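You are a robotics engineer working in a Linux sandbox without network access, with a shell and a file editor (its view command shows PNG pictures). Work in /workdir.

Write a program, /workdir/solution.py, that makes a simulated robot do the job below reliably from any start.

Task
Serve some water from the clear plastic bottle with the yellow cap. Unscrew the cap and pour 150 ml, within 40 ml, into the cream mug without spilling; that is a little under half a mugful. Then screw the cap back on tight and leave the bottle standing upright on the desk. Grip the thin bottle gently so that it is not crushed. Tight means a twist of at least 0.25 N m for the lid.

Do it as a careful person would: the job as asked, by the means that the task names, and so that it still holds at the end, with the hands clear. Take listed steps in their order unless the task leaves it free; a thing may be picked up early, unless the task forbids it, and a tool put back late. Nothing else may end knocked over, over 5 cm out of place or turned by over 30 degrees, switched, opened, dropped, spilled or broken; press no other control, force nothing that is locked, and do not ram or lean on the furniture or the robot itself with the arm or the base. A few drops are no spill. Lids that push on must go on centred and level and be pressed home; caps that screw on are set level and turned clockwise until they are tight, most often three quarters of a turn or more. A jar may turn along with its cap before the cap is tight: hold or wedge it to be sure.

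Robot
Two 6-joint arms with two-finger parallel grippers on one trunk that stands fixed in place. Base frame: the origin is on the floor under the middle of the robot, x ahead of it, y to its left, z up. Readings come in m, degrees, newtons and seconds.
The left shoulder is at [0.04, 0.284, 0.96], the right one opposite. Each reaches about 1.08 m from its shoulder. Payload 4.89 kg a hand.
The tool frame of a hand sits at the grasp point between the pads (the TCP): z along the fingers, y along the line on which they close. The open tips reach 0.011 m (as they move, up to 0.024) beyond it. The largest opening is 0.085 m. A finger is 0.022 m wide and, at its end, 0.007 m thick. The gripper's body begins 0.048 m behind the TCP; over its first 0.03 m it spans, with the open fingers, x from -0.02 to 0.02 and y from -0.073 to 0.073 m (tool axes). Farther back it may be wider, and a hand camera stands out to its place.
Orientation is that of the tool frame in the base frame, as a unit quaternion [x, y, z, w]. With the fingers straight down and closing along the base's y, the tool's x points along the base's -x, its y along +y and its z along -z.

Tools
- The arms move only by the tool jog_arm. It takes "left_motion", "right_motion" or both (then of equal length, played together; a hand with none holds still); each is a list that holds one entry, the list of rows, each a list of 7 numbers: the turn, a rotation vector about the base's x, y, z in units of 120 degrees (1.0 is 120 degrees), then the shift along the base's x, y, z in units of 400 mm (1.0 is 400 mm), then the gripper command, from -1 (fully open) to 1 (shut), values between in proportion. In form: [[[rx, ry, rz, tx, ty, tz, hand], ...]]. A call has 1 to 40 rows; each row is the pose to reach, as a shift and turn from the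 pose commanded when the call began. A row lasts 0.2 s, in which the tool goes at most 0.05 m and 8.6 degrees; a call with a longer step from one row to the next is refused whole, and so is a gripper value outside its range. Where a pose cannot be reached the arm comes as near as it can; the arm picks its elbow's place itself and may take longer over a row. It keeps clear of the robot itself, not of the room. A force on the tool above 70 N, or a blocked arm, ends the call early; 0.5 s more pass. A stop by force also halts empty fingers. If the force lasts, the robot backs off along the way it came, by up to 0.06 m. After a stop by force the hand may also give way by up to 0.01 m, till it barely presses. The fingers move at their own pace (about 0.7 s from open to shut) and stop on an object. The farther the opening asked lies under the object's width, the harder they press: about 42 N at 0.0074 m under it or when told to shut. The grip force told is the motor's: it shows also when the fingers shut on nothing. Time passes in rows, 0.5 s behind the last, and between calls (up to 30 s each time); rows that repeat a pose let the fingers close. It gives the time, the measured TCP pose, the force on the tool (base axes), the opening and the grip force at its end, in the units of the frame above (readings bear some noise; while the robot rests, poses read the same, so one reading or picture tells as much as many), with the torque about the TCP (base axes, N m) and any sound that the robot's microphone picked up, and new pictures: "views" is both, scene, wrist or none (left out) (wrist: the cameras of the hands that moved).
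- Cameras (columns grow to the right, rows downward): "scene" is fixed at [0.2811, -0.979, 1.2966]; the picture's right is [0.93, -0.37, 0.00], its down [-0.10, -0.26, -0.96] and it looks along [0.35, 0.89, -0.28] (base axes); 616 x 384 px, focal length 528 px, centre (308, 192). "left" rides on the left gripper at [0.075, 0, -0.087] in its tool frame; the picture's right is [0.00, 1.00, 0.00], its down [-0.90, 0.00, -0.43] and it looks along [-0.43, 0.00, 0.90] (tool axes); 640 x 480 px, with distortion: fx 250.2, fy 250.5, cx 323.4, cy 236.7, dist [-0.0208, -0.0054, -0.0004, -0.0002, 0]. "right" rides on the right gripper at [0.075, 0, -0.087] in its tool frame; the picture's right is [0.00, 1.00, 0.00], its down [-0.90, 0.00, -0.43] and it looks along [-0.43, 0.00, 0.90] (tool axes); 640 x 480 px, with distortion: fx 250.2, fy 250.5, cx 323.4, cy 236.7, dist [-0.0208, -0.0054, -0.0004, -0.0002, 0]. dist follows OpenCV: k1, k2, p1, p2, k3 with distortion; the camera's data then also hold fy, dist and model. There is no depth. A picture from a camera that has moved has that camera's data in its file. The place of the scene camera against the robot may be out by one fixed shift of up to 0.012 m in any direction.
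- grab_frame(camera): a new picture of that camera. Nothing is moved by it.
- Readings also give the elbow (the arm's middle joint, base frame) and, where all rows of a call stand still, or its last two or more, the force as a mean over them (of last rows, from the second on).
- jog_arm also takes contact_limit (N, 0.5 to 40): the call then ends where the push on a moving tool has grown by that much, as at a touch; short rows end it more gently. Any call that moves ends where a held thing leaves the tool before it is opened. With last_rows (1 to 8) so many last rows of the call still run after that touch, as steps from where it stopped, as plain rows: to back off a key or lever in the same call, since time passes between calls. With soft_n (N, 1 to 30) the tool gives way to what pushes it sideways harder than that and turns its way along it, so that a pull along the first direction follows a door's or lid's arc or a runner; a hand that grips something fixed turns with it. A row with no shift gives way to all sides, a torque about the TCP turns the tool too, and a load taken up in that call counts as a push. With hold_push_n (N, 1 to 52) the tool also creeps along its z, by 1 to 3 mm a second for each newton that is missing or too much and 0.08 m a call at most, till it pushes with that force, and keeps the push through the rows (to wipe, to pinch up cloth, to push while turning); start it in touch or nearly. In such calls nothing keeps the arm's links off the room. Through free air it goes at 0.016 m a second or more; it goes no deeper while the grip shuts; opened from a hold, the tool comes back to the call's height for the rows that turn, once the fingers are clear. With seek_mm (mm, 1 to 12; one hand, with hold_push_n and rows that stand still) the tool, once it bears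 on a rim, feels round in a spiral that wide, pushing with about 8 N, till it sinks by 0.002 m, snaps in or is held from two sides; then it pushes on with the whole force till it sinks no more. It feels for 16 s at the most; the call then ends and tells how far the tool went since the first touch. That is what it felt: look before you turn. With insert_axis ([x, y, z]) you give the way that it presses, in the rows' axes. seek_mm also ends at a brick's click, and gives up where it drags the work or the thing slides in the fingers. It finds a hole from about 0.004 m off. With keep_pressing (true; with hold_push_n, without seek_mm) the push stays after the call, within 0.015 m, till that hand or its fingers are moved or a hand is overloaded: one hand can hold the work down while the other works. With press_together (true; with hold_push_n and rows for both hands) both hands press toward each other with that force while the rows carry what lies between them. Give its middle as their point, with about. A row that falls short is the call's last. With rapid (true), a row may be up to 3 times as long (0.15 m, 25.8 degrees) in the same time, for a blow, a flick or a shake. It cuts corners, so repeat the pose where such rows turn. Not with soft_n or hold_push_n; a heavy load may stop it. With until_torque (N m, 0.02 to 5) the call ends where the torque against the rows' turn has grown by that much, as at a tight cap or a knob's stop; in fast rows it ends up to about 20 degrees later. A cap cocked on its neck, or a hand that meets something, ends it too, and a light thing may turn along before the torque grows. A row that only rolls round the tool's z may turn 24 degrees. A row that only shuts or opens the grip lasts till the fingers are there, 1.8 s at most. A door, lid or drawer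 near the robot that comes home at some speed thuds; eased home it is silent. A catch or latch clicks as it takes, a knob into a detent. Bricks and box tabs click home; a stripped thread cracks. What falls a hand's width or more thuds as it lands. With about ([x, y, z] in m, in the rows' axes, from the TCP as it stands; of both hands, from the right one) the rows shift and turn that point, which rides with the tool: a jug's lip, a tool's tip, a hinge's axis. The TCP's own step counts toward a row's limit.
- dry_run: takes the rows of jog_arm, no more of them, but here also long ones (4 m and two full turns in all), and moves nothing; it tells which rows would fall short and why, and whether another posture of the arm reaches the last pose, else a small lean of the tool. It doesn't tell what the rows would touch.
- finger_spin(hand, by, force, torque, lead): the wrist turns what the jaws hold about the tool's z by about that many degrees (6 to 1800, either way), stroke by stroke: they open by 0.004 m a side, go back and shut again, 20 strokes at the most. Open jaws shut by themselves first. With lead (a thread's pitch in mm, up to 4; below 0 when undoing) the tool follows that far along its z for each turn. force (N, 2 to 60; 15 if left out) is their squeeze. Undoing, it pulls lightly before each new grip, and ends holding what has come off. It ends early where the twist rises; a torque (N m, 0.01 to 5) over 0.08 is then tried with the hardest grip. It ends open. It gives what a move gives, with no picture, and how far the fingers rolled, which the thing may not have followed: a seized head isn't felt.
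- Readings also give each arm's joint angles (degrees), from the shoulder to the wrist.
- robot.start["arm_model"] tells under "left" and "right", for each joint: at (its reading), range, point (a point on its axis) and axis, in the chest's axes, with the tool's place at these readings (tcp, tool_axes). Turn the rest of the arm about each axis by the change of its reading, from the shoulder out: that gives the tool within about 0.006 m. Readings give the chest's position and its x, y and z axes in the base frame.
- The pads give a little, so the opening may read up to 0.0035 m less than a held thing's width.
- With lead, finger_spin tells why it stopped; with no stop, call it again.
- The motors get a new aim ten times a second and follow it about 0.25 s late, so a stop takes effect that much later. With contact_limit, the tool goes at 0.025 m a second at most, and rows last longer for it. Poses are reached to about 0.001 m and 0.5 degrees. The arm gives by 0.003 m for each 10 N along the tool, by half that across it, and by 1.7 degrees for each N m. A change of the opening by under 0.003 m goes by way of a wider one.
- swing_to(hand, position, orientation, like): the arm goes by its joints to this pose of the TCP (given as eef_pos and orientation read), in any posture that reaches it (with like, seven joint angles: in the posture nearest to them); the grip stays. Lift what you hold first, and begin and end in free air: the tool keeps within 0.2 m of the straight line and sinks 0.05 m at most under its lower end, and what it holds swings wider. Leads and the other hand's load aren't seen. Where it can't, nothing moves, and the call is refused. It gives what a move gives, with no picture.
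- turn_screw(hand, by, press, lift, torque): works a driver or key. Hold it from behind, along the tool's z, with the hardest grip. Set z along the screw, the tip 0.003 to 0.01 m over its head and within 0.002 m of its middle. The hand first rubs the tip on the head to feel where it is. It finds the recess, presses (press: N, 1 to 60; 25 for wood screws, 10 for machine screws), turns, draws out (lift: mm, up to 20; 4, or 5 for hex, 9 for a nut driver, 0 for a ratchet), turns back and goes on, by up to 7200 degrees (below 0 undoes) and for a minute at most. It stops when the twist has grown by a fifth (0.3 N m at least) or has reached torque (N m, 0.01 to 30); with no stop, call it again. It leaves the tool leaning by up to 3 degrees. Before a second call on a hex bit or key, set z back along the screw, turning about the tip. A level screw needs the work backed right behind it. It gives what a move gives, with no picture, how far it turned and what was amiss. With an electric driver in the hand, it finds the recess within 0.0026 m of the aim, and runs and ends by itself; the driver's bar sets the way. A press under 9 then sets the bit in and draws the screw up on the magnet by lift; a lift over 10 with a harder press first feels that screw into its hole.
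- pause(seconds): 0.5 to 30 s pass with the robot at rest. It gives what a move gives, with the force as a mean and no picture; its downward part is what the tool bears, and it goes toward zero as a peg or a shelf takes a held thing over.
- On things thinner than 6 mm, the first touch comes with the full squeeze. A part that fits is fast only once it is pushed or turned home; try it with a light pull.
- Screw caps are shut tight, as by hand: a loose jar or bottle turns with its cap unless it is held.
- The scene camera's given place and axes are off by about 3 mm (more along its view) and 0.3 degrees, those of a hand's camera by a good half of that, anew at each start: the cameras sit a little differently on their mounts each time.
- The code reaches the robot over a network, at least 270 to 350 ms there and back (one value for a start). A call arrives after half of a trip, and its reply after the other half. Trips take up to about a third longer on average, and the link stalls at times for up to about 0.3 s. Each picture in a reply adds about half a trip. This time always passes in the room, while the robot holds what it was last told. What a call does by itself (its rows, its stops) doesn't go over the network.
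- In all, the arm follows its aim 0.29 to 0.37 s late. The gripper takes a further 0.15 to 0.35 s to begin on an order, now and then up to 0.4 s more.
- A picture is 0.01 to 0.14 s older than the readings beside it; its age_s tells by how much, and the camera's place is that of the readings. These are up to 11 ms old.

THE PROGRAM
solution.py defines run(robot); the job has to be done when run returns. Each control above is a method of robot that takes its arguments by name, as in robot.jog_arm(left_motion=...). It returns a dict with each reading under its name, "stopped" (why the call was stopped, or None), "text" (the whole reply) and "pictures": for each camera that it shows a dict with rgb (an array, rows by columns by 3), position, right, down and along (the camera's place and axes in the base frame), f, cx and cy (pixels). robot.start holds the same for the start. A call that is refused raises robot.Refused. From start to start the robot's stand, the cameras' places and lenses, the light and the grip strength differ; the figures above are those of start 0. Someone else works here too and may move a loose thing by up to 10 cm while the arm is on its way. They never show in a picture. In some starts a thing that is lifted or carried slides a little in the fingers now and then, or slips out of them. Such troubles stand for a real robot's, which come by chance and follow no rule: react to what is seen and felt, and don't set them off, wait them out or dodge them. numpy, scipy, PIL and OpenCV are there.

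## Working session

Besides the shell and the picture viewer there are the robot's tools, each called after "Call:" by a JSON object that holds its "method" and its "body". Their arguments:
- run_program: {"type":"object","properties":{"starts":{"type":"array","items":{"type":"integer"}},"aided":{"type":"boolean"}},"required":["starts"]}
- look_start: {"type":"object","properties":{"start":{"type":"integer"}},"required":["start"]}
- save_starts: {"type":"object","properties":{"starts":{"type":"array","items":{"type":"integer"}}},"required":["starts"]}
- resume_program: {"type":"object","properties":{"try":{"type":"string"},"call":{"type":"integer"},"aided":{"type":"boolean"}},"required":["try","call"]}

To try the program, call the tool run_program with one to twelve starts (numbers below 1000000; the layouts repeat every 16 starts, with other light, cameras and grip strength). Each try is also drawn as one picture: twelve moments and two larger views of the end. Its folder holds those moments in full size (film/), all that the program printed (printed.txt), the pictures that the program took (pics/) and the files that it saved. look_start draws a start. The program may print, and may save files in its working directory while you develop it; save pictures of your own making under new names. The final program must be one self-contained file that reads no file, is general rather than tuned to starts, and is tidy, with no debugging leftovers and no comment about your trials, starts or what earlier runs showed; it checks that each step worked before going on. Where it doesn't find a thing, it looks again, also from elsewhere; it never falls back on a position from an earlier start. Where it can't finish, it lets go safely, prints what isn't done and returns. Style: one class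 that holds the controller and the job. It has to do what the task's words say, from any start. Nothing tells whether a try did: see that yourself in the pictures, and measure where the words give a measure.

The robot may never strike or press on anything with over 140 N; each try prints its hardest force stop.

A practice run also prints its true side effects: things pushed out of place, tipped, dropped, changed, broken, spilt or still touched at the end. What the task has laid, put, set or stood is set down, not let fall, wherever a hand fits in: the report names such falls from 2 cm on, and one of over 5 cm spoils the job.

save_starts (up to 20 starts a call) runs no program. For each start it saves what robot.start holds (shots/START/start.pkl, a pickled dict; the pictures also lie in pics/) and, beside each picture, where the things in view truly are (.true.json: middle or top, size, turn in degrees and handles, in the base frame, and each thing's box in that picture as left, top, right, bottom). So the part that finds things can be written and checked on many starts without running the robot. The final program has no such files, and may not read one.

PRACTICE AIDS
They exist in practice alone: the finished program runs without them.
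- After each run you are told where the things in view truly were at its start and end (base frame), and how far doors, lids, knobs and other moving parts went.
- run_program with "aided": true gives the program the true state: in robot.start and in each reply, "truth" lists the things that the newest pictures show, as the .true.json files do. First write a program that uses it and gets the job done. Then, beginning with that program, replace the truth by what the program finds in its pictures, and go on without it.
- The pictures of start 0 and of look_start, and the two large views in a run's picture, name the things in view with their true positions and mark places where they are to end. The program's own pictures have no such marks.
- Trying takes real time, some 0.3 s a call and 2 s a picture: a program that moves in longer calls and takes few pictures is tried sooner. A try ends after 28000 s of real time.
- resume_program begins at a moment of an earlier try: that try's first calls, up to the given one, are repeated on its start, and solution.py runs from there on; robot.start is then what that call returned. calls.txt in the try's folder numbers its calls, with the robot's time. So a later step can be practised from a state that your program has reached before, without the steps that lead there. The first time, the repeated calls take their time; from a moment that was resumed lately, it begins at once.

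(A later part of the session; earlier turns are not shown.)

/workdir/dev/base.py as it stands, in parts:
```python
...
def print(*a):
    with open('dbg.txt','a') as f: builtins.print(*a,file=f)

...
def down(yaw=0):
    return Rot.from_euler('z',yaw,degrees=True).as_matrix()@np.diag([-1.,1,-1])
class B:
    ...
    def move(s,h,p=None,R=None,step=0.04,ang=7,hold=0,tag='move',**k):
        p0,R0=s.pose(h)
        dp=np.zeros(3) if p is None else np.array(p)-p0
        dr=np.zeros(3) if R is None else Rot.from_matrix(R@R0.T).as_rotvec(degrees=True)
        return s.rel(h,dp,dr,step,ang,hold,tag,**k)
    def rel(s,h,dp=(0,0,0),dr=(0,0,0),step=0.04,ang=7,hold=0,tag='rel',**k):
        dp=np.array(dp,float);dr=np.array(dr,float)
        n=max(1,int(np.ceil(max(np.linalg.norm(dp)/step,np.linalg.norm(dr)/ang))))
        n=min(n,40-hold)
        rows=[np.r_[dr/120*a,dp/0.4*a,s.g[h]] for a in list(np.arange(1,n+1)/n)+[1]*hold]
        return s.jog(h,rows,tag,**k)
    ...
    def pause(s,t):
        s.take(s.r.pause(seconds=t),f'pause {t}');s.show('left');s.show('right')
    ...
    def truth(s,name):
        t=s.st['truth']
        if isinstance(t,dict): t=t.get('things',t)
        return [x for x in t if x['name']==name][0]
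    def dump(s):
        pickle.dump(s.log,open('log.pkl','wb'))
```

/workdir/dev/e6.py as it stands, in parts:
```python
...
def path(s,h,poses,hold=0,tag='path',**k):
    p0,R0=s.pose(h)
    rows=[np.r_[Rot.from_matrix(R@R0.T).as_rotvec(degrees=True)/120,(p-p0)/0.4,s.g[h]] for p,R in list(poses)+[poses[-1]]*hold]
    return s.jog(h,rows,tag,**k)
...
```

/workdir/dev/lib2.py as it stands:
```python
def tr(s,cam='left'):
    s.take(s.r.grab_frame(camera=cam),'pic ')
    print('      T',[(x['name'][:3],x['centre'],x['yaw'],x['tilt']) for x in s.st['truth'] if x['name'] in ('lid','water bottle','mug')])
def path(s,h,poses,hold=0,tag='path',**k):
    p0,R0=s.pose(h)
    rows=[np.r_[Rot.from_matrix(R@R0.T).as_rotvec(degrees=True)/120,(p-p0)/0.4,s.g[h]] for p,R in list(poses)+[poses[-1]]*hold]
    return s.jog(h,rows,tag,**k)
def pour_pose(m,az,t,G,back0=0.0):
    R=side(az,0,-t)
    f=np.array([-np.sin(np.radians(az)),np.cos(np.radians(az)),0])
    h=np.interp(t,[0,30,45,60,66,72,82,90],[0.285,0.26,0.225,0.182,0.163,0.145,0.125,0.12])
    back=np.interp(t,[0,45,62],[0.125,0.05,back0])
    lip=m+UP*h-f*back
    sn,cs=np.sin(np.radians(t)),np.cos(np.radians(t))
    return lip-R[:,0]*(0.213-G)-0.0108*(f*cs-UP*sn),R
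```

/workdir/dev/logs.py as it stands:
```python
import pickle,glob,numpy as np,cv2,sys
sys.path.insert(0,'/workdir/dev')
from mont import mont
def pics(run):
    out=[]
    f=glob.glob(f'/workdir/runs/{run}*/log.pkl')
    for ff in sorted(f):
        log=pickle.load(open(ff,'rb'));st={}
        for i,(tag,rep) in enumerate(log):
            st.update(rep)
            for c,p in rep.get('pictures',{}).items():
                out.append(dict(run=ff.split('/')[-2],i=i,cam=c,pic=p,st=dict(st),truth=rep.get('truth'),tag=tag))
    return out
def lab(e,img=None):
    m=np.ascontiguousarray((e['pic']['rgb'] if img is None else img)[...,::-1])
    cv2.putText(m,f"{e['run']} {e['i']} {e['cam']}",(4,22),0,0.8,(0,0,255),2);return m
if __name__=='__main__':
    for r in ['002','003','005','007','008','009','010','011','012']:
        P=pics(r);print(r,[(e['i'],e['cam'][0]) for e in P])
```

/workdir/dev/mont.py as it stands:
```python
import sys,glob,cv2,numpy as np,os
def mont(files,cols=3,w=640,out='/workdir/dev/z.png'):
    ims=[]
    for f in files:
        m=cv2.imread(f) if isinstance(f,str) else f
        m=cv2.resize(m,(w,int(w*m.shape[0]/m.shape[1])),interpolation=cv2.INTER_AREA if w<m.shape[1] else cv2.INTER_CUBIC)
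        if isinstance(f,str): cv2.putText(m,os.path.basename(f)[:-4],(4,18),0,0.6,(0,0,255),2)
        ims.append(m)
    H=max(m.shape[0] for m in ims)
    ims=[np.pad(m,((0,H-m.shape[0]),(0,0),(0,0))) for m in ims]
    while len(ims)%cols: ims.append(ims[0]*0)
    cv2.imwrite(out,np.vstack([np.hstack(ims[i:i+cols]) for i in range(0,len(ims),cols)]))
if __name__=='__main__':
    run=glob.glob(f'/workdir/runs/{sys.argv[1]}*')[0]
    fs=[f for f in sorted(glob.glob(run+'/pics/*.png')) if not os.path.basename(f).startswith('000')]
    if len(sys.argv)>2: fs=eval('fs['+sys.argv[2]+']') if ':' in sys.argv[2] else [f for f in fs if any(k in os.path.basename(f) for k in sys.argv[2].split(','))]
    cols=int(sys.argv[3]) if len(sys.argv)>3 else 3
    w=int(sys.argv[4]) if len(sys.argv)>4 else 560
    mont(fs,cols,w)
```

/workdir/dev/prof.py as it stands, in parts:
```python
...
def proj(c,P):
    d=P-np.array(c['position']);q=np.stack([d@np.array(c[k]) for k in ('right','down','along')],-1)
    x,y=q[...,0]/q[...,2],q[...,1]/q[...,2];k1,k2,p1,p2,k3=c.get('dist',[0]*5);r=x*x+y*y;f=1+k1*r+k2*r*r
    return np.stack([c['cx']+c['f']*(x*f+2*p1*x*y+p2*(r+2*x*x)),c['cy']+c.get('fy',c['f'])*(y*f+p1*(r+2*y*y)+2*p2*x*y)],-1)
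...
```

View /workdir/dev/z.png

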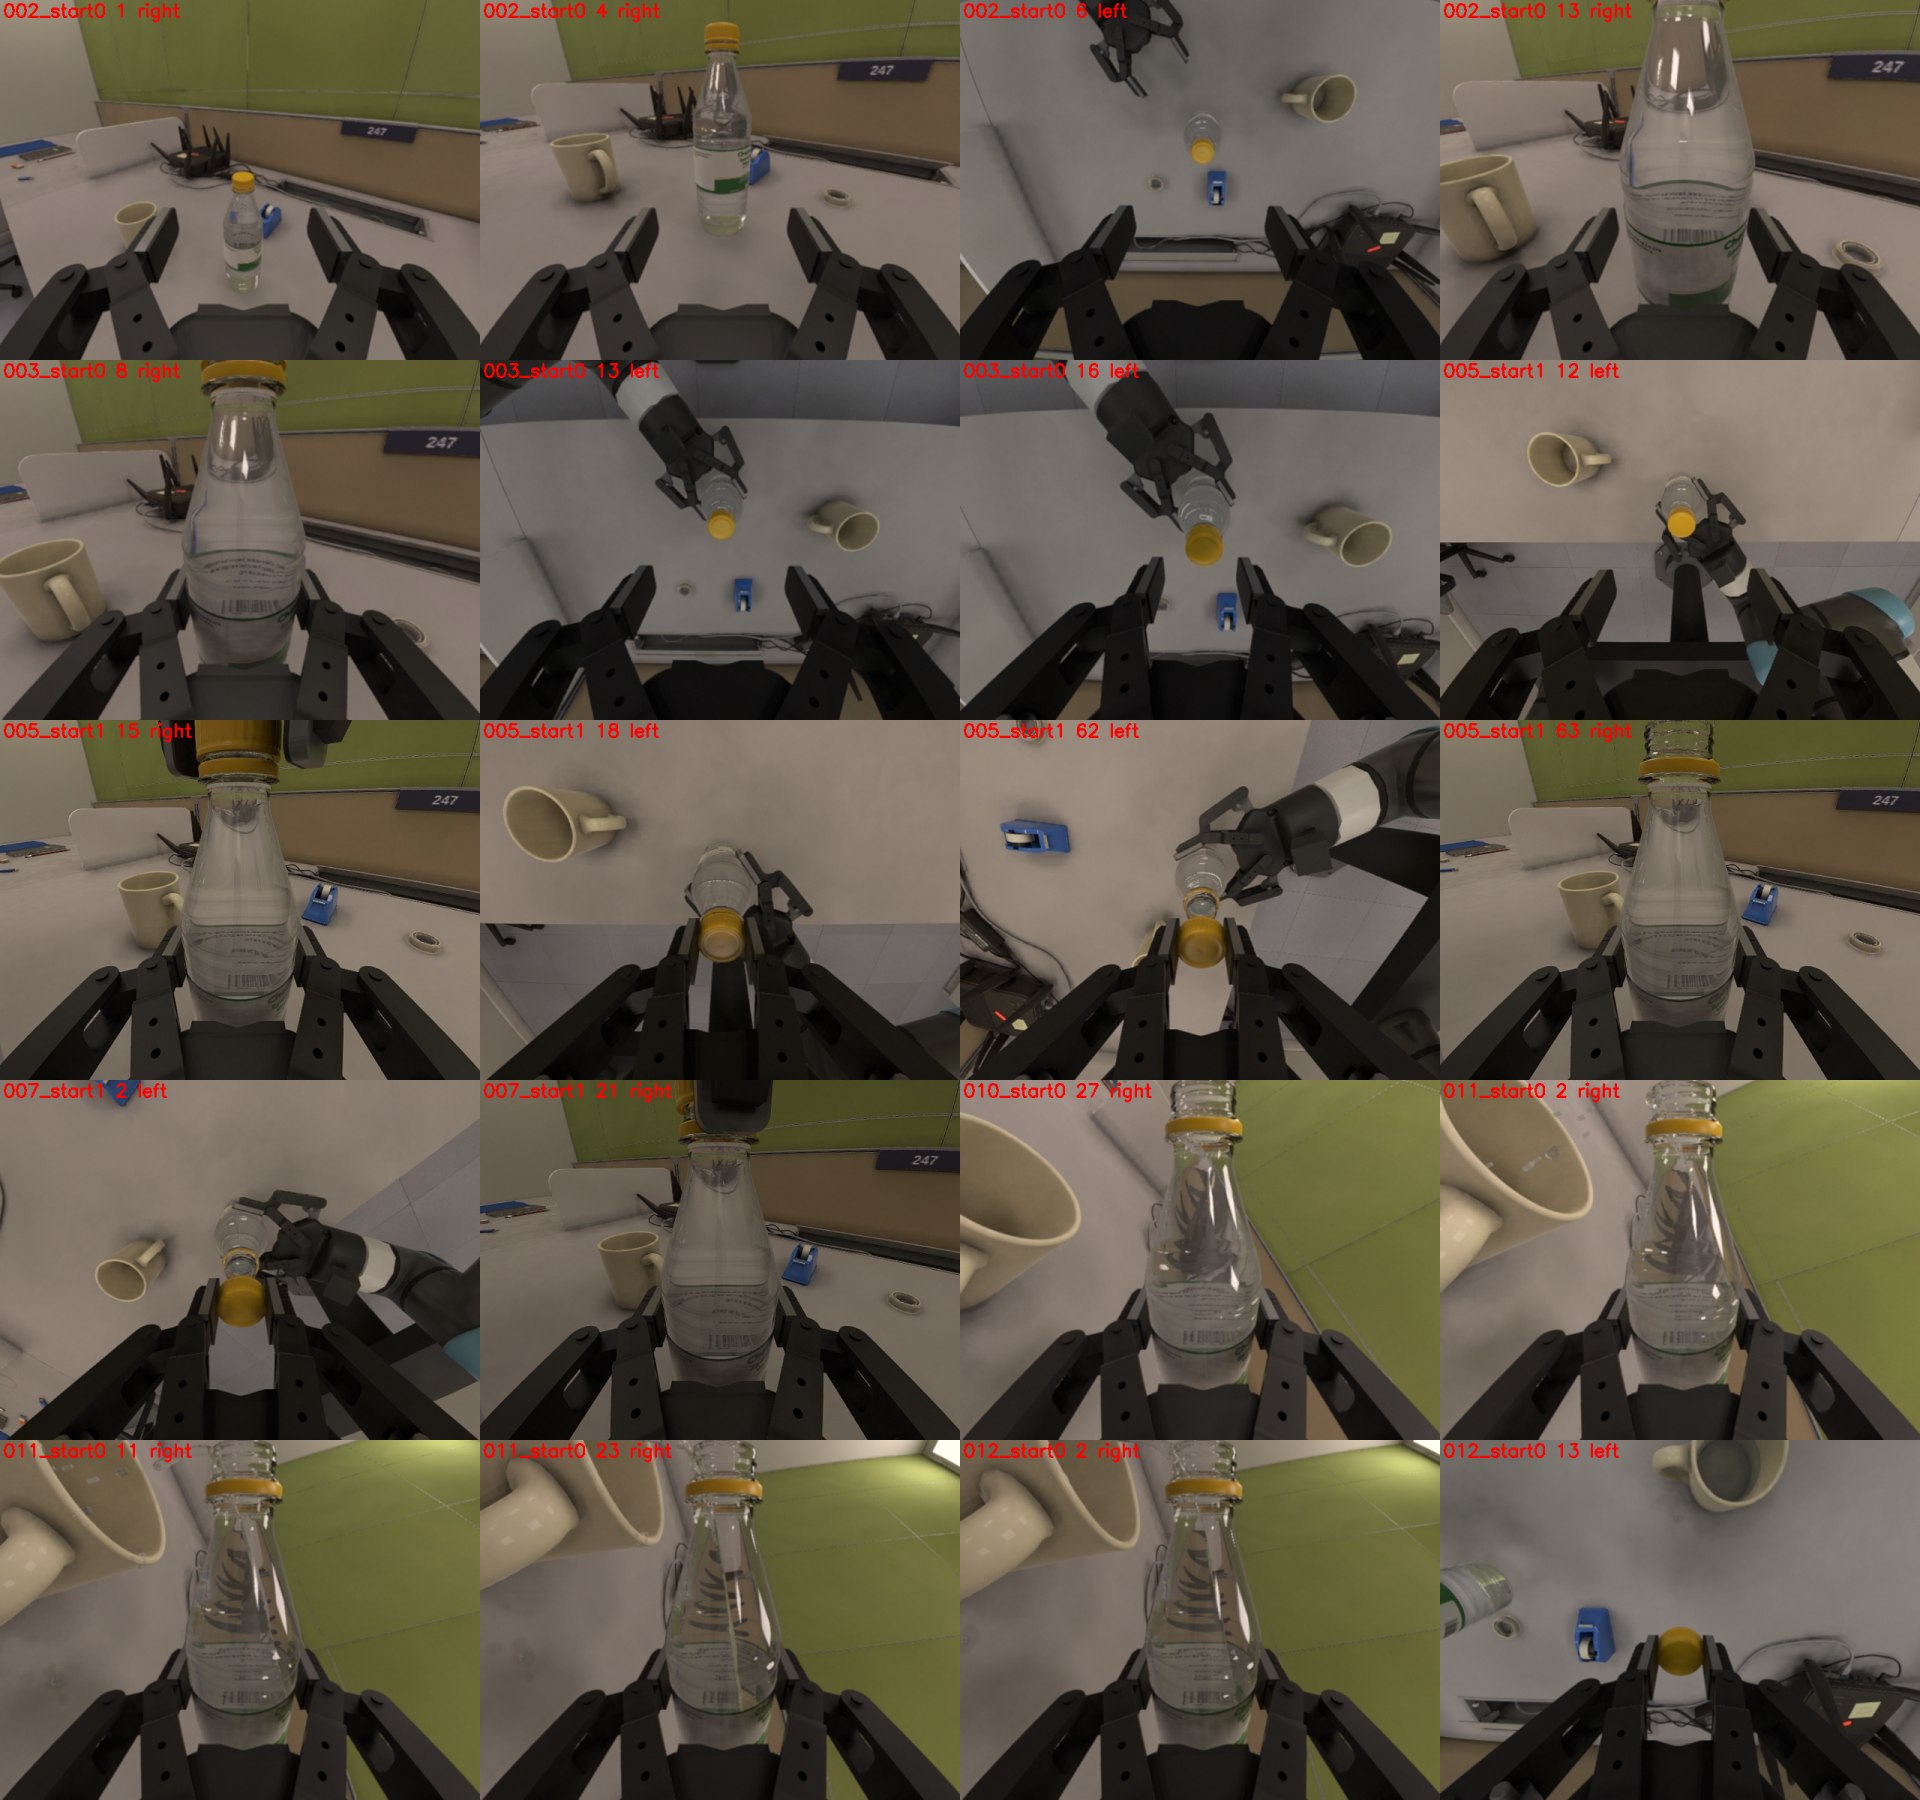

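```bash
cd /workdir; cat > dev/col.py <<'EOF'
import pickle,json,numpy as np,cv2,sys
sys.path.insert(0,'/workdir/dev')
from prof import proj
from logs import *
np.set_printoptions(precision=2,suppress=True,linewidth=200)
def white(rgb):
    px=rgb[::4,::4].reshape(-1,3).astype(float);v=px.min(1)
    return np.median(px[(v>=np.percentile(v,72))&(v<=np.percentile(v,92))],0)
def ch(c,w):
    c=np.array(c,float)/w;return np.array([np.log(c[0]/c[1]),1-c[2]/((c[0]+c[1])/2),c.max()])
def at(p,P):
    u,v=proj(p,np.array(P)).round().astype(int)
    H,W=p['rgb'].shape[:2]
    if not(1<=u<W-1 and 1<=v<H-1): return np.array([np.nan]*3)
    return p['rgb'][v-1:v+2,u-1:u+2].reshape(-1,3).mean(0)
for s in range(16):
    st=pickle.load(open(f'shots/{s}/start.pkl','rb'))
    T={t['name']:t for t in json.load(open(f'shots/{s}/pics/000_scene.true.json'))['things']}
    b=np.array(T['lid']['centre'])
    o=[]
    for c in('scene','left','right'):
        p=st['pictures'][c];w=white(p['rgb'])
        o.append(f"{c[0]} w{w.astype(int)} cap{ch(at(p,b),w)} mug{ch(at(p,[0.74-0.038,b[1]+.212,0.8]),w)}")
    p=st['pictures']['scene']
    print(s,*o,p.get('model'),p['f'])
for r in ['002','005','008','010','011']:
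    print(r,[(e['cam'][0],tuple(white(e['pic']['rgb']).astype(int).tolist())) for e in pics(r)[:9]])
EOF
python3 dev/col.py
```

```text
0 s w[126 118 111] cap[0.21 0.65 0.93] mug[0.05 0.13 0.9 ] l w[122 116 111] cap[0.19 0.83 1.39] mug[0.04 0.14 0.89] r w[140 127 118] cap[0.02 0.01 0.16] mug[0.04 0.15 0.92] None 527.5
1 s w[125 116 107] cap[0.23 0.84 0.85] mug[0.   0.14 1.16] l w[148 134 121] cap[0.19 0.64 0.5 ] mug[0.04 0.14 0.83] r w[125 113 100] cap[-0.01  0.33  0.09] mug[0.04 0.15 0.88] None 431.2
2 s w[124 128 132] cap[0.22 0.8  0.89] mug[0.03 0.25 0.67] l w[138 128 126] cap[0.2  0.84 1.41] mug[0.03 0.14 0.89] r w[142 133 130] cap[-0.02  0.    0.18] mug[0.04 0.14 0.93] None 485.8
3 s w[132 120 103] cap[0.18 0.55 0.86] mug[0.05 0.16 0.9 ] l w[156 141 127] cap[ 0.01 -0.03  0.21] mug[0.04 0.14 0.89] r w[142 133 120] cap[-0.03  0.05  0.16] mug[0.04 0.14 0.92] None 478.1
4 s w[134 121 113] cap[0.19 0.65 0.92] mug[0.   0.06 0.83] l w[135 124 117] cap[ 0.02 -0.    0.15] mug[0.04 0.14 0.85] r w[124 113 107] cap[0.05 0.09 0.19] mug[0.04 0.15 0.88] None 427.0
5 s w[112 102  91] cap[0.26 0.89 0.92] mug[0.04 0.24 0.67] l w[129 117 107] cap[-0.03  0.31  0.09] mug[0.04 0.14 0.85] r w[136 131 124] cap[0.14 0.68 0.24] mug[0.04 0.14 0.86] None 491.1
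6 s w[146 140 139] cap[0.24 0.76 0.87] mug[0.02 0.15 1.1 ] l w[159 151 146] cap[ 0.02 -0.01  0.13] mug[0.04 0.14 0.83] r w[147 142 138] cap[-0.02  0.06  0.16] mug[0.05 0.15 0.83] None 441.3
7 s w[129 124 120] cap[0.21 0.69 0.86] mug[0.02 0.15 1.06] l w[139 120 108] cap[0.19 0.84 1.36] mug[0.04 0.14 0.84] r w[128 113 107] cap[0.07 0.01 0.12] mug[0.03 0.15 0.85] None 432.7
8 s w[148 140 134] cap[0.22 0.75 0.9 ] mug[0.05 0.18 0.86] l w[168 145 135] cap[0.19 0.78 1.35] mug[0.04 0.12 0.88] r w[141 137 135] cap[ 0.   -0.01  0.16] mug[0.05 0.15 0.88] None 527.5
9 s w[150 146 142] cap[0.19 0.61 0.89] mug[0.01 0.01 0.98] l w[135 130 127] cap[-0.04  0.12  0.12] mug[0.04 0.15 0.81] r w[122 122 121] cap[-0.06 -0.03  0.16] mug[0.05 0.15 0.86] None 437.2
10 s w[142 126 118] cap[0.21 0.69 0.93] mug[0.04 0.14 0.87] l w[153 118 104] cap[0.17 0.43 0.07] mug[0.04 0.15 0.87] r w[147 133 128] cap[0.02 0.1  0.22] mug[0.04 0.14 0.86] None 527.5
11 s w[111 104  97] cap[0.18 0.54 0.99] mug[0.03 0.13 0.89] l w[139 132 130] cap[-0.    0.01  0.17] mug[0.04 0.14 0.89] r w[123 110 105] cap[0.2  0.85 1.38] mug[0.03 0.15 0.93] None 527.5
12 s w[150 137 131] cap[0.13 0.39 0.93] mug[0.05 0.14 0.82] l w[159 144 137] cap[0.02 0.   0.13] mug[0.04 0.15 0.84] r w[156 143 138] cap[0.02 0.05 0.17] mug[0.05 0.16 0.86] None 527.5
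13 s w[145 134 127] cap[0.24 0.82 0.93] mug[0.03 0.08 0.95] l w[153 140 134] cap[-0.09  0.2   0.06] mug[0.04 0.14 0.87] r w[152 141 136] cap[0.03 0.01 0.15] mug[0.05 0.15 0.86] None 418.6
14 s w[135 126 115] cap[0.22 0.73 0.93] mug[0.03 0.1  0.88] l w[134 121 112] cap[-0.01  0.03  0.14] mug[0.03 0.15 0.83] r w[125 114 104] cap[0.19 0.86 1.39] mug[0.04 0.15 0.85] None 435.4
15 s w[147 134 120] cap[0.21 0.76 1.16] mug[0.05 0.24 0.72] l w[126 115 106] cap[0.02 0.1  0.19] mug[0.03 0.13 0.84] r w[140 126 113] cap[0.03 0.02 0.17] mug[0.04 0.15 0.91] None 496.8
002 [('r', (131, 119, 109)), ('s', (121, 113, 106)), ('r', (131, 119, 109)), ('l', (120, 114, 109)), ('r', (135, 123, 111)), ('s', (121, 113, 106)), ('l', (119, 113, 108)), ('r', (126, 114, 103))]
005 [('l', (150, 136, 122)), ('r', (132, 121, 106)), ('r', (131, 120, 105)), ('l', (136, 123, 111)), ('l', (134, 121, 109)), ('l', (146, 132, 119)), ('l', (132, 119, 107)), ('l', (134, 121, 109)), ('l', (130, 117, 105))]
008 [('r', (141, 128, 113)), ('r', (137, 124, 110)), ('r', (128, 117, 102)), ('r', (124, 113, 100)), ('l', (144, 130, 117)), ('l', (137, 124, 111)), ('l', (134, 121, 109)), ('l', (135, 122, 110)), ('l', (142, 129, 116))]
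010 [('l', (136, 130, 124)), ('l', (121, 115, 110)), ('r', (132, 120, 108)), ('l', (158, 143, 129)), ('l', (159, 144, 130)), ('r', (116, 108, 95))]
011 [('r', (136, 123, 108)), ('r', (133, 119, 105)), ('r', (119, 107, 94)), ('r', (118, 106, 94)), ('r', (123, 111, 98)), ('r', (121, 109, 97)), ('r', (124, 113, 100)), ('r', (117, 106, 95)), ('s', (121, 113, 106))]
```

```bash
cd /workdir; cat > dev/col2.py <<'EOF'
import pickle,json,numpy as np,cv2,sys
sys.path.insert(0,'/workdir/dev')
from logs import *
def white(rgb):
    px=rgb[::4,::4].reshape(-1,3).astype(float);v=px.min(1)
    return np.median(px[(v>=np.percentile(v,72))&(v<=np.percentile(v,92))],0)
def tints(rgb,w):
    r,g,b=cv2.split(cv2.GaussianBlur(rgb.astype(np.float32),(0,0),0.7)/w.astype(np.float32))
    L=(r+g)/2+1e-3
    return L,1-b/L,(r-g)/L
W={s:{c:white(p['rgb']) for c,p in pickle.load(open(f'shots/{s}/start.pkl','rb'))['pictures'].items()} for s in range(16)}
if __name__=='__main__':
    S=[('002',[4,6]),('003',[16]),('005',[15,18,62,63]),('011',[11])]
    ims=[]
    for r,ii in S:
        for e in pics(r):
            if e['i'] in ii:
                L,wa,re=tints(e['pic']['rgb'],W[int(e['run'].split('start')[1])][e['cam']])
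                a=cv2.applyColorMap(np.clip(wa*255,0,255).astype(np.uint8),cv2.COLORMAP_TURBO)
                b=cv2.applyColorMap(np.clip((re+0.1)/0.5*255,0,255).astype(np.uint8),cv2.COLORMAP_TURBO)
                a[L<0.15]=0;b[L<0.15]=0
                ims+=[a,b]
    mont(ims,4,480)
EOF
python3 dev/col2.py
```

```text
(no output)
```

View /workdir/dev/z.png

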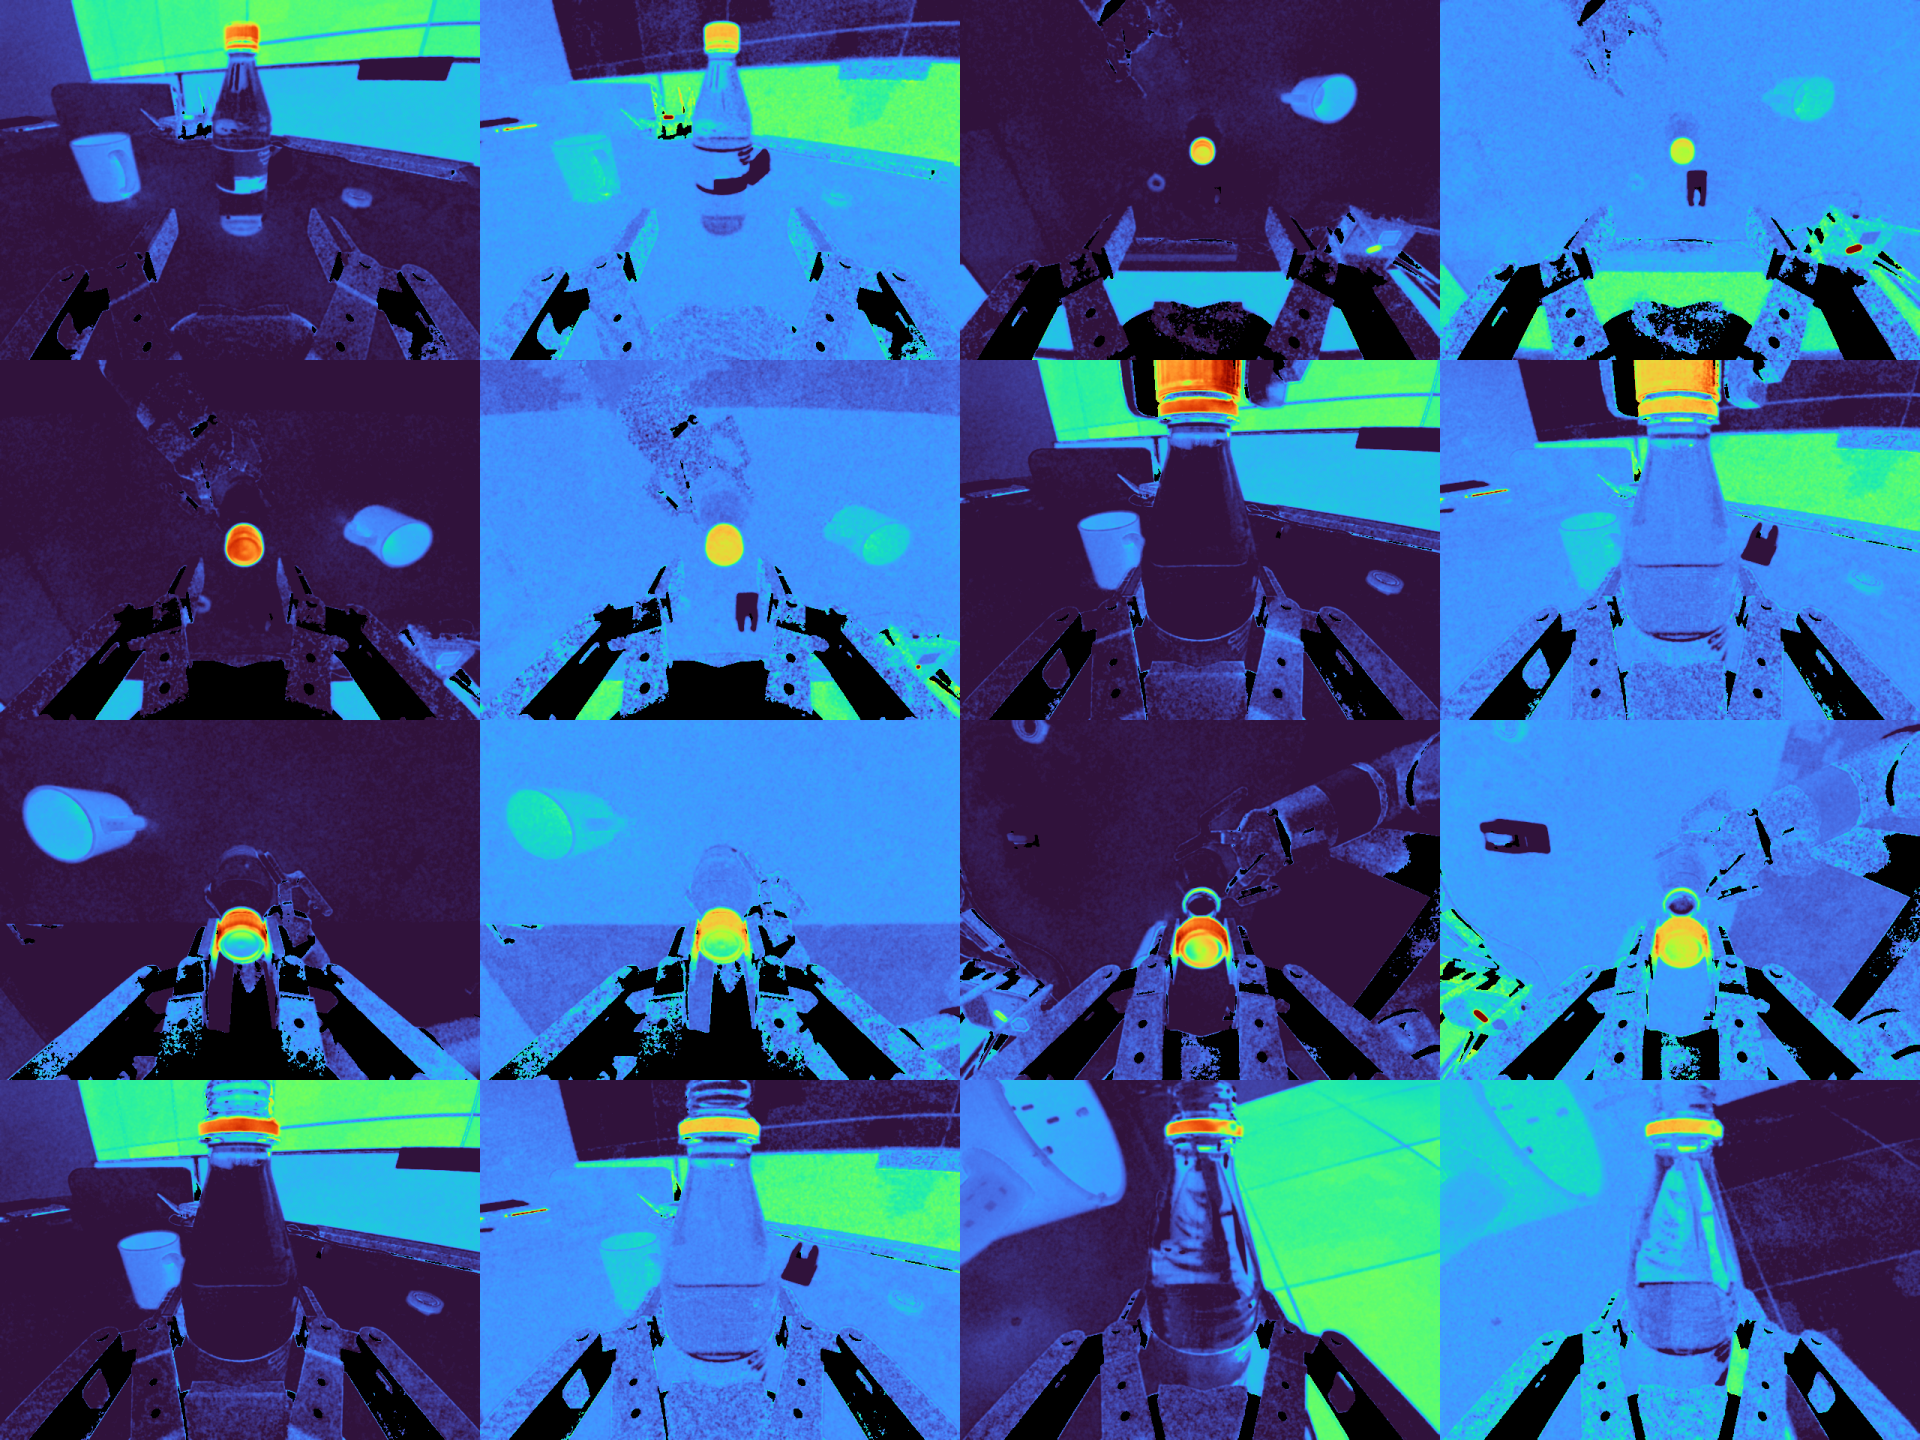

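```bash
cd /workdir; python3 -c "
from dev.logs import *
S=[('002',4,(260,10,380,100)),('005',15,(250,0,390,105)),('005',63,(250,0,390,105)),('011',11,(250,0,390,105)),('005',18,(250,230,390,335)),('005',62,(250,215,390,335)),('012',13,(250,230,390,335)),('003',16,(260,200,380,290))]
ims=[]
for r,i,(a,b,c,d) in S:
    e=[e for e in pics(r) if e['i']==i][0]
    ims.append(np.clip(e['pic']['rgb'][b:d,a:c,::-1]*1.4,0,255).astype(np.uint8))
mont(ims,4,480)
"
```

```text
(no output)
```

View /workdir/dev/z.png

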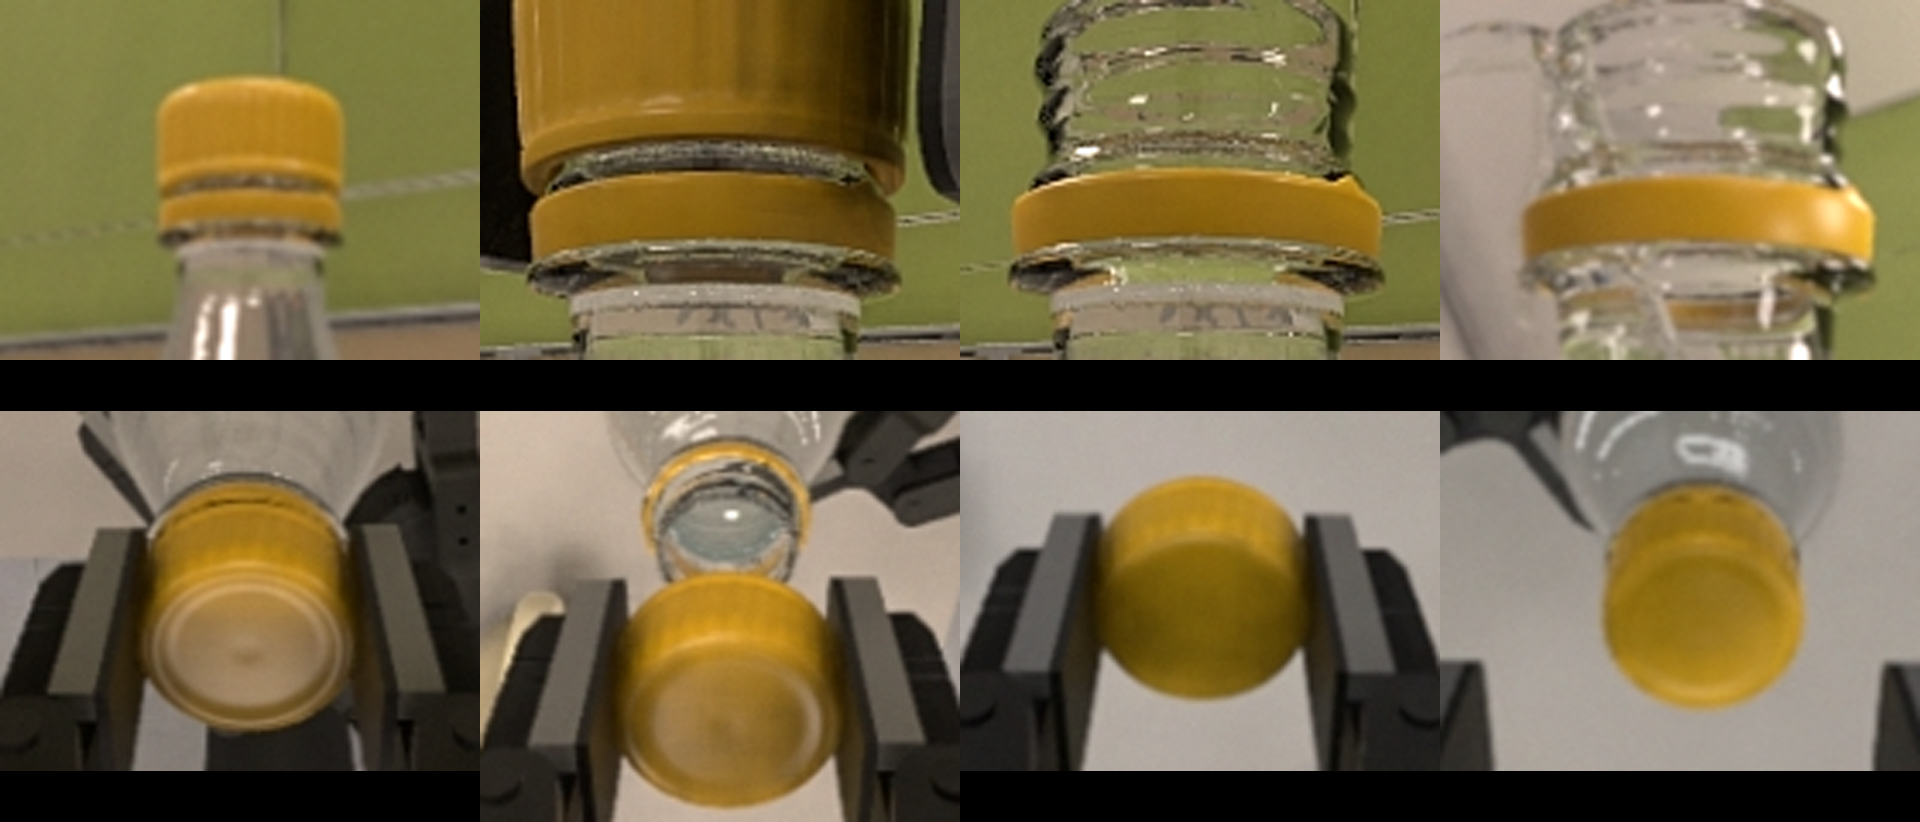

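```bash
cd /workdir; cat dev/fmt.sh dev/last.sh; bash dev/fmt.sh runs/007_start1/dbg.txt | cut -c1-210 | head -40
cat > dev/e10.py <<'EOF'
def run(robot):
    s=B(robot)
    s.g['left']=1;s.g['right']=1-2*0.0585/0.085
    s.pause(0.5)
    s.move('left',None,down(140));tr(s)
    b=np.array(s.truth('water bottle')['centre'])
    for dx,dy in [(0,0),(0.002,0),(0.003,0),(0.004,0),(0.006,0),(0,-0.003),(0,0.005),(-0.003,0)]:
        print('OFFSET',dx,dy)
        s.move('left',[b[0]+dx,b[1]+dy,0.990],down(140),step=0.005);
        s.move('left',[b[0]+dx,b[1]+dy,0.988]);tr(s)
        s.rel('left',[0,0,-0.022],step=0.002,contact_limit=5)
        s.pause(1);tr(s)
        if dx==-0.003: break
        s.rel('left',[0,0,0.015],step=0.003,contact_limit=8)
    for i in range(7):
        s.rel('left',[0,0,0],[0,0,-45],hold=2,hold_push_n=5,until_torque=0.3);tr(s)
    s.dump()
EOF
cat dev/base.py dev/lib2.py dev/e10.py > solution.py
```

```text
grep -v -e truth -e 'pic ' $1 | sed -e 's/stopped=None//' -e 's/\] \[[-0-9., ]*\] F \[[-0-9., ]*\]/]/' -e 's/M None//' | awk '/^#/{printf "\n%s ",substr($0,1,130); next}{gsub(/  +/," "); sub(/\[[-0-9.]+, [-0-9.]+, 0.0, [-0-9.]+, [-0-9.]+, [-0-9.]+, /,"j6 ");printf "%s |",$0}' | cut -c1-360
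for d in $(ls -d /workdir/runs/* | tail -$1); do echo "== $d"; bash /workdir/dev/fmt.sh $d/dbg.txt | sed -e 's/left \[[^|]*| right/right/' | cut -c1-${3:-260} | tail -n $2; echo; done

#1 t=116.5 pause 0.5    left [0.6801, 0.0297, 1.0082] M [-0.03, -0.02, -0.02] T [-0.01, 0.01, -0.01] w 0.0309 g 49.7 j6 120.2] | right [0.6803, 0.0306, 0.863] M [-0.02, 0.05, 0.26] T [-0.06, 0.01, 0.03] w 0.060
#2 t=118.8 move left    left [0.6799, 0.0301, 1.0092] T [0.02, -0.02, 0.01] w 0.0309 g 50.0 j6 161.3] | T [('wat', [0.68, 0.031, 0.856], -5.0, 0), ('lid', [0.68, 0.03, 1.001], -89.0, 1)] |
#4 t=120.6 move left    left [0.6804, 0.0312, 0.9849] T [0.02, -0.02, -0.02] w 0.0309 g 50.3 j6 161.1] | T [('wat', [0.68, 0.031, 0.856], -5.0, 0), ('lid', [0.681, 0.031, 0.977], -89.0, 1)] |
#6 t=123.0 rel left    left [0.6804, 0.0312, 0.9826] M [-0.1, -0.13, -0.18] T [0.02, -0.01, -0.01] w 0.0309 g 49.2 j6 161.1] | T [('wat', [0.68, 0.031, 0.856], -5.0, 0), ('lid', [0.681, 0.031, 0.975], -89.0, 1)
#8 t=125.4 rel left    left [0.6804, 0.0313, 0.9808] M [0.16, -0.02, -0.14] T [-0.03, 0.03, 0.0] w 0.0309 g 49.9 j6 161.1] | T [('wat', [0.68, 0.031, 0.856], -5.0, 0), ('lid', [0.681, 0.031, 0.973], -89.0, 1)] 
#10 t=127.7 rel left    left [0.6804, 0.0311, 0.9782] M [0.13, -0.23, -0.36] T [0.0, 0.02, -0.02] w 0.0309 g 50.1 j6 161.1] | T [('wat', [0.68, 0.031, 0.856], -5.0, 0), ('lid', [0.681, 0.031, 0.97], -89.0, 1)] 
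#12 t=130.1 rel left    left [0.6804, 0.0312, 0.9763] M [-0.06, -0.14, 0.18] T [-0.01, -0.02, 0.05] w 0.0309 g 50.1 j6 161.1] | T [('wat', [0.68, 0.031, 0.856], -5.0, 0), ('lid', [0.681, 0.031, 0.968], -89.0, 1
#14 t=132.6 rel left    left [0.6806, 0.0313, 0.9739] M [-0.3, -0.08, -0.22] T [-0.01, 0.02, -0.01] w 0.0309 g 50.0 j6 161.1] | T [('wat', [0.68, 0.031, 0.856], -5.0, 0), ('lid', [0.681, 0.031, 0.966], -89.0, 1
#16 t=135.0 rel left    left [0.6805, 0.0311, 0.973] M [-0.23, -0.01, -0.37] T [-0.01, 0.0, 0.01] w 0.0309 g 49.6 j6 161.1] | T [('wat', [0.68, 0.031, 0.856], -5.0, 0), ('lid', [0.681, 0.031, 0.965], -89.0, 1)]
#18 t=137.3 rel left    left [0.6804, 0.031, 0.9711] M [0.13, -0.7, 0.38] T [-0.09, -0.08, 0.01] w 0.0309 g 50.2 j6 161.1] | T [('wat', [0.68, 0.031, 0.857], -5.0, 0), ('lid', [0.681, 0.031, 0.963], -89.0, 0)] 
#20 t=140.1 rel left    left [0.6804, 0.0309, 0.9711] M [-0.69, 0.08, 4.34] T [-0.02, -0.03, 0.02] w 0.0309 g 49.6 j6 161.2] | T [('wat', [0.68, 0.031, 0.857], -5.0, 0), ('lid', [0.681, 0.031, 0.963], -89.0, 0)
#23 t=144.2 rel left    left [0.6806, 0.0308, 0.9706] M [-0.65, 0.6, 4.83] T [-0.03, 0.0, 0.01] w 0.0309 g 49.6 j6 116.6] | T [('wat', [0.68, 0.03, 0.857], -5.0, 0), ('lid', [0.681, 0.03, 0.963], -134.0, 0)] |
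#25 t=147.6 rel left    left [0.6808, 0.0306, 0.97] M [-0.46, -0.23, 5.32] T [-0.22, -0.16, 0.04] w 0.0309 g 49.9 j6 71.5] | T [('wat', [0.68, 0.03, 0.857], -5.0, 0), ('lid', [0.681, 0.03, 0.962], -179.0, 0)] |
#27 t=150.9 rel left    left [0.6807, 0.0305, 0.9694] M [0.1, -0.14, 4.47] T [-0.16, -0.05, 0.02] w 0.0309 g 49.9 j6 26.5] | T [('wat', [0.68, 0.03, 0.857], -6.0, 0), ('lid', [0.68, 0.03, 0.962], 136.0, 0)] |
#29 t=154.3 rel left    left [0.6805, 0.0301, 0.9689] M [-0.2, -0.17, 5.2] T [-0.12, 0.25, 0.0] w 0.0309 g 49.8 j6 -18.5] | T [('wat', [0.68, 0.031, 0.856], -6.0, 0), ('lid', [0.68, 0.03, 0.961], 91.0, 0)] |
#31 t=157.8 rel left    left [0.6798, 0.0303, 0.9683] M [-0.58, -0.31, 4.87] T [0.08, 0.12, 0.02] w 0.0309 g 49.8 j6 -63.6] | T [('wat', [0.68, 0.031, 0.857], -6.0, 0), ('lid', [0.68, 0.031, 0.961], 46.0, 0)] |
#33 t=160.9 rel left stopped=stopped in row 7 (left hand): the torque grew by the amount asked; the commanded pose is now the meas  left [0.6795, 0.0304, 0.9679] T [-0.03, 0.0, -0.25] w 0.0309 g 50.1 j6 -104.5]
#35 t=162.9 rel left stopped=stopped in row 3 (left hand): the torque grew by the amount asked; the commanded pose is now the meas  left [0.6794, 0.0303, 0.9679] T [-0.01, 0.05, -0.34] w 0.0313 g 50.0 j6 -107.6
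```

Call:
{"method": "resume_program", "body": {"try": "005_start1", "call": 62, "aided": true}}

```text
start 1: the program ran to its end; ended at 222 s after 72 calls; force stops 0; side effects: bottle is still touched; bottle/cap is still touched; picture: runs/013_start1/film.png
truly, at the start (base frame, m): water bottle middle [0.8, 0.0, 0.856], turned 0.0 degrees; mug middle [0.74, 0.212, 0.797], turned -90.0 degrees; lid middle [0.8, 0.0, 0.96], turned 0.0 degrees
truly, at the end (base frame, m): water bottle middle [0.68, 0.03, 0.857], turned -6.0 degrees; mug middle [0.74, 0.212, 0.797], turned -90.0 degrees; lid middle [0.678, 0.031, 0.97], turned -44.0 degrees; tape dispenser middle [0.962, 0.037, 0.776], turned -90.0 degrees; empty tape core middle [0.972, 0.033, 0.787], turned 100.0 degrees; tape spindle middle [0.972, 0.037, 0.787], turned 90.0 degrees; tape end middle [0.927, -0.121, 0.756], slid to 0.0 (shut 0.0, open 0.09); clear tape roll middle [0.951, -0.122, 0.756], turned -90.0 degrees
truly, parts that move: cable flap turns from 0 (shut) to 100 (open) degrees: 27 at the start, 27 to 27 on the way, 27 at the end; tape end slides from 0 (shut) to 90 (open) mm: 0 at the start, 0 to 0 on the way, 0 at the end
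```

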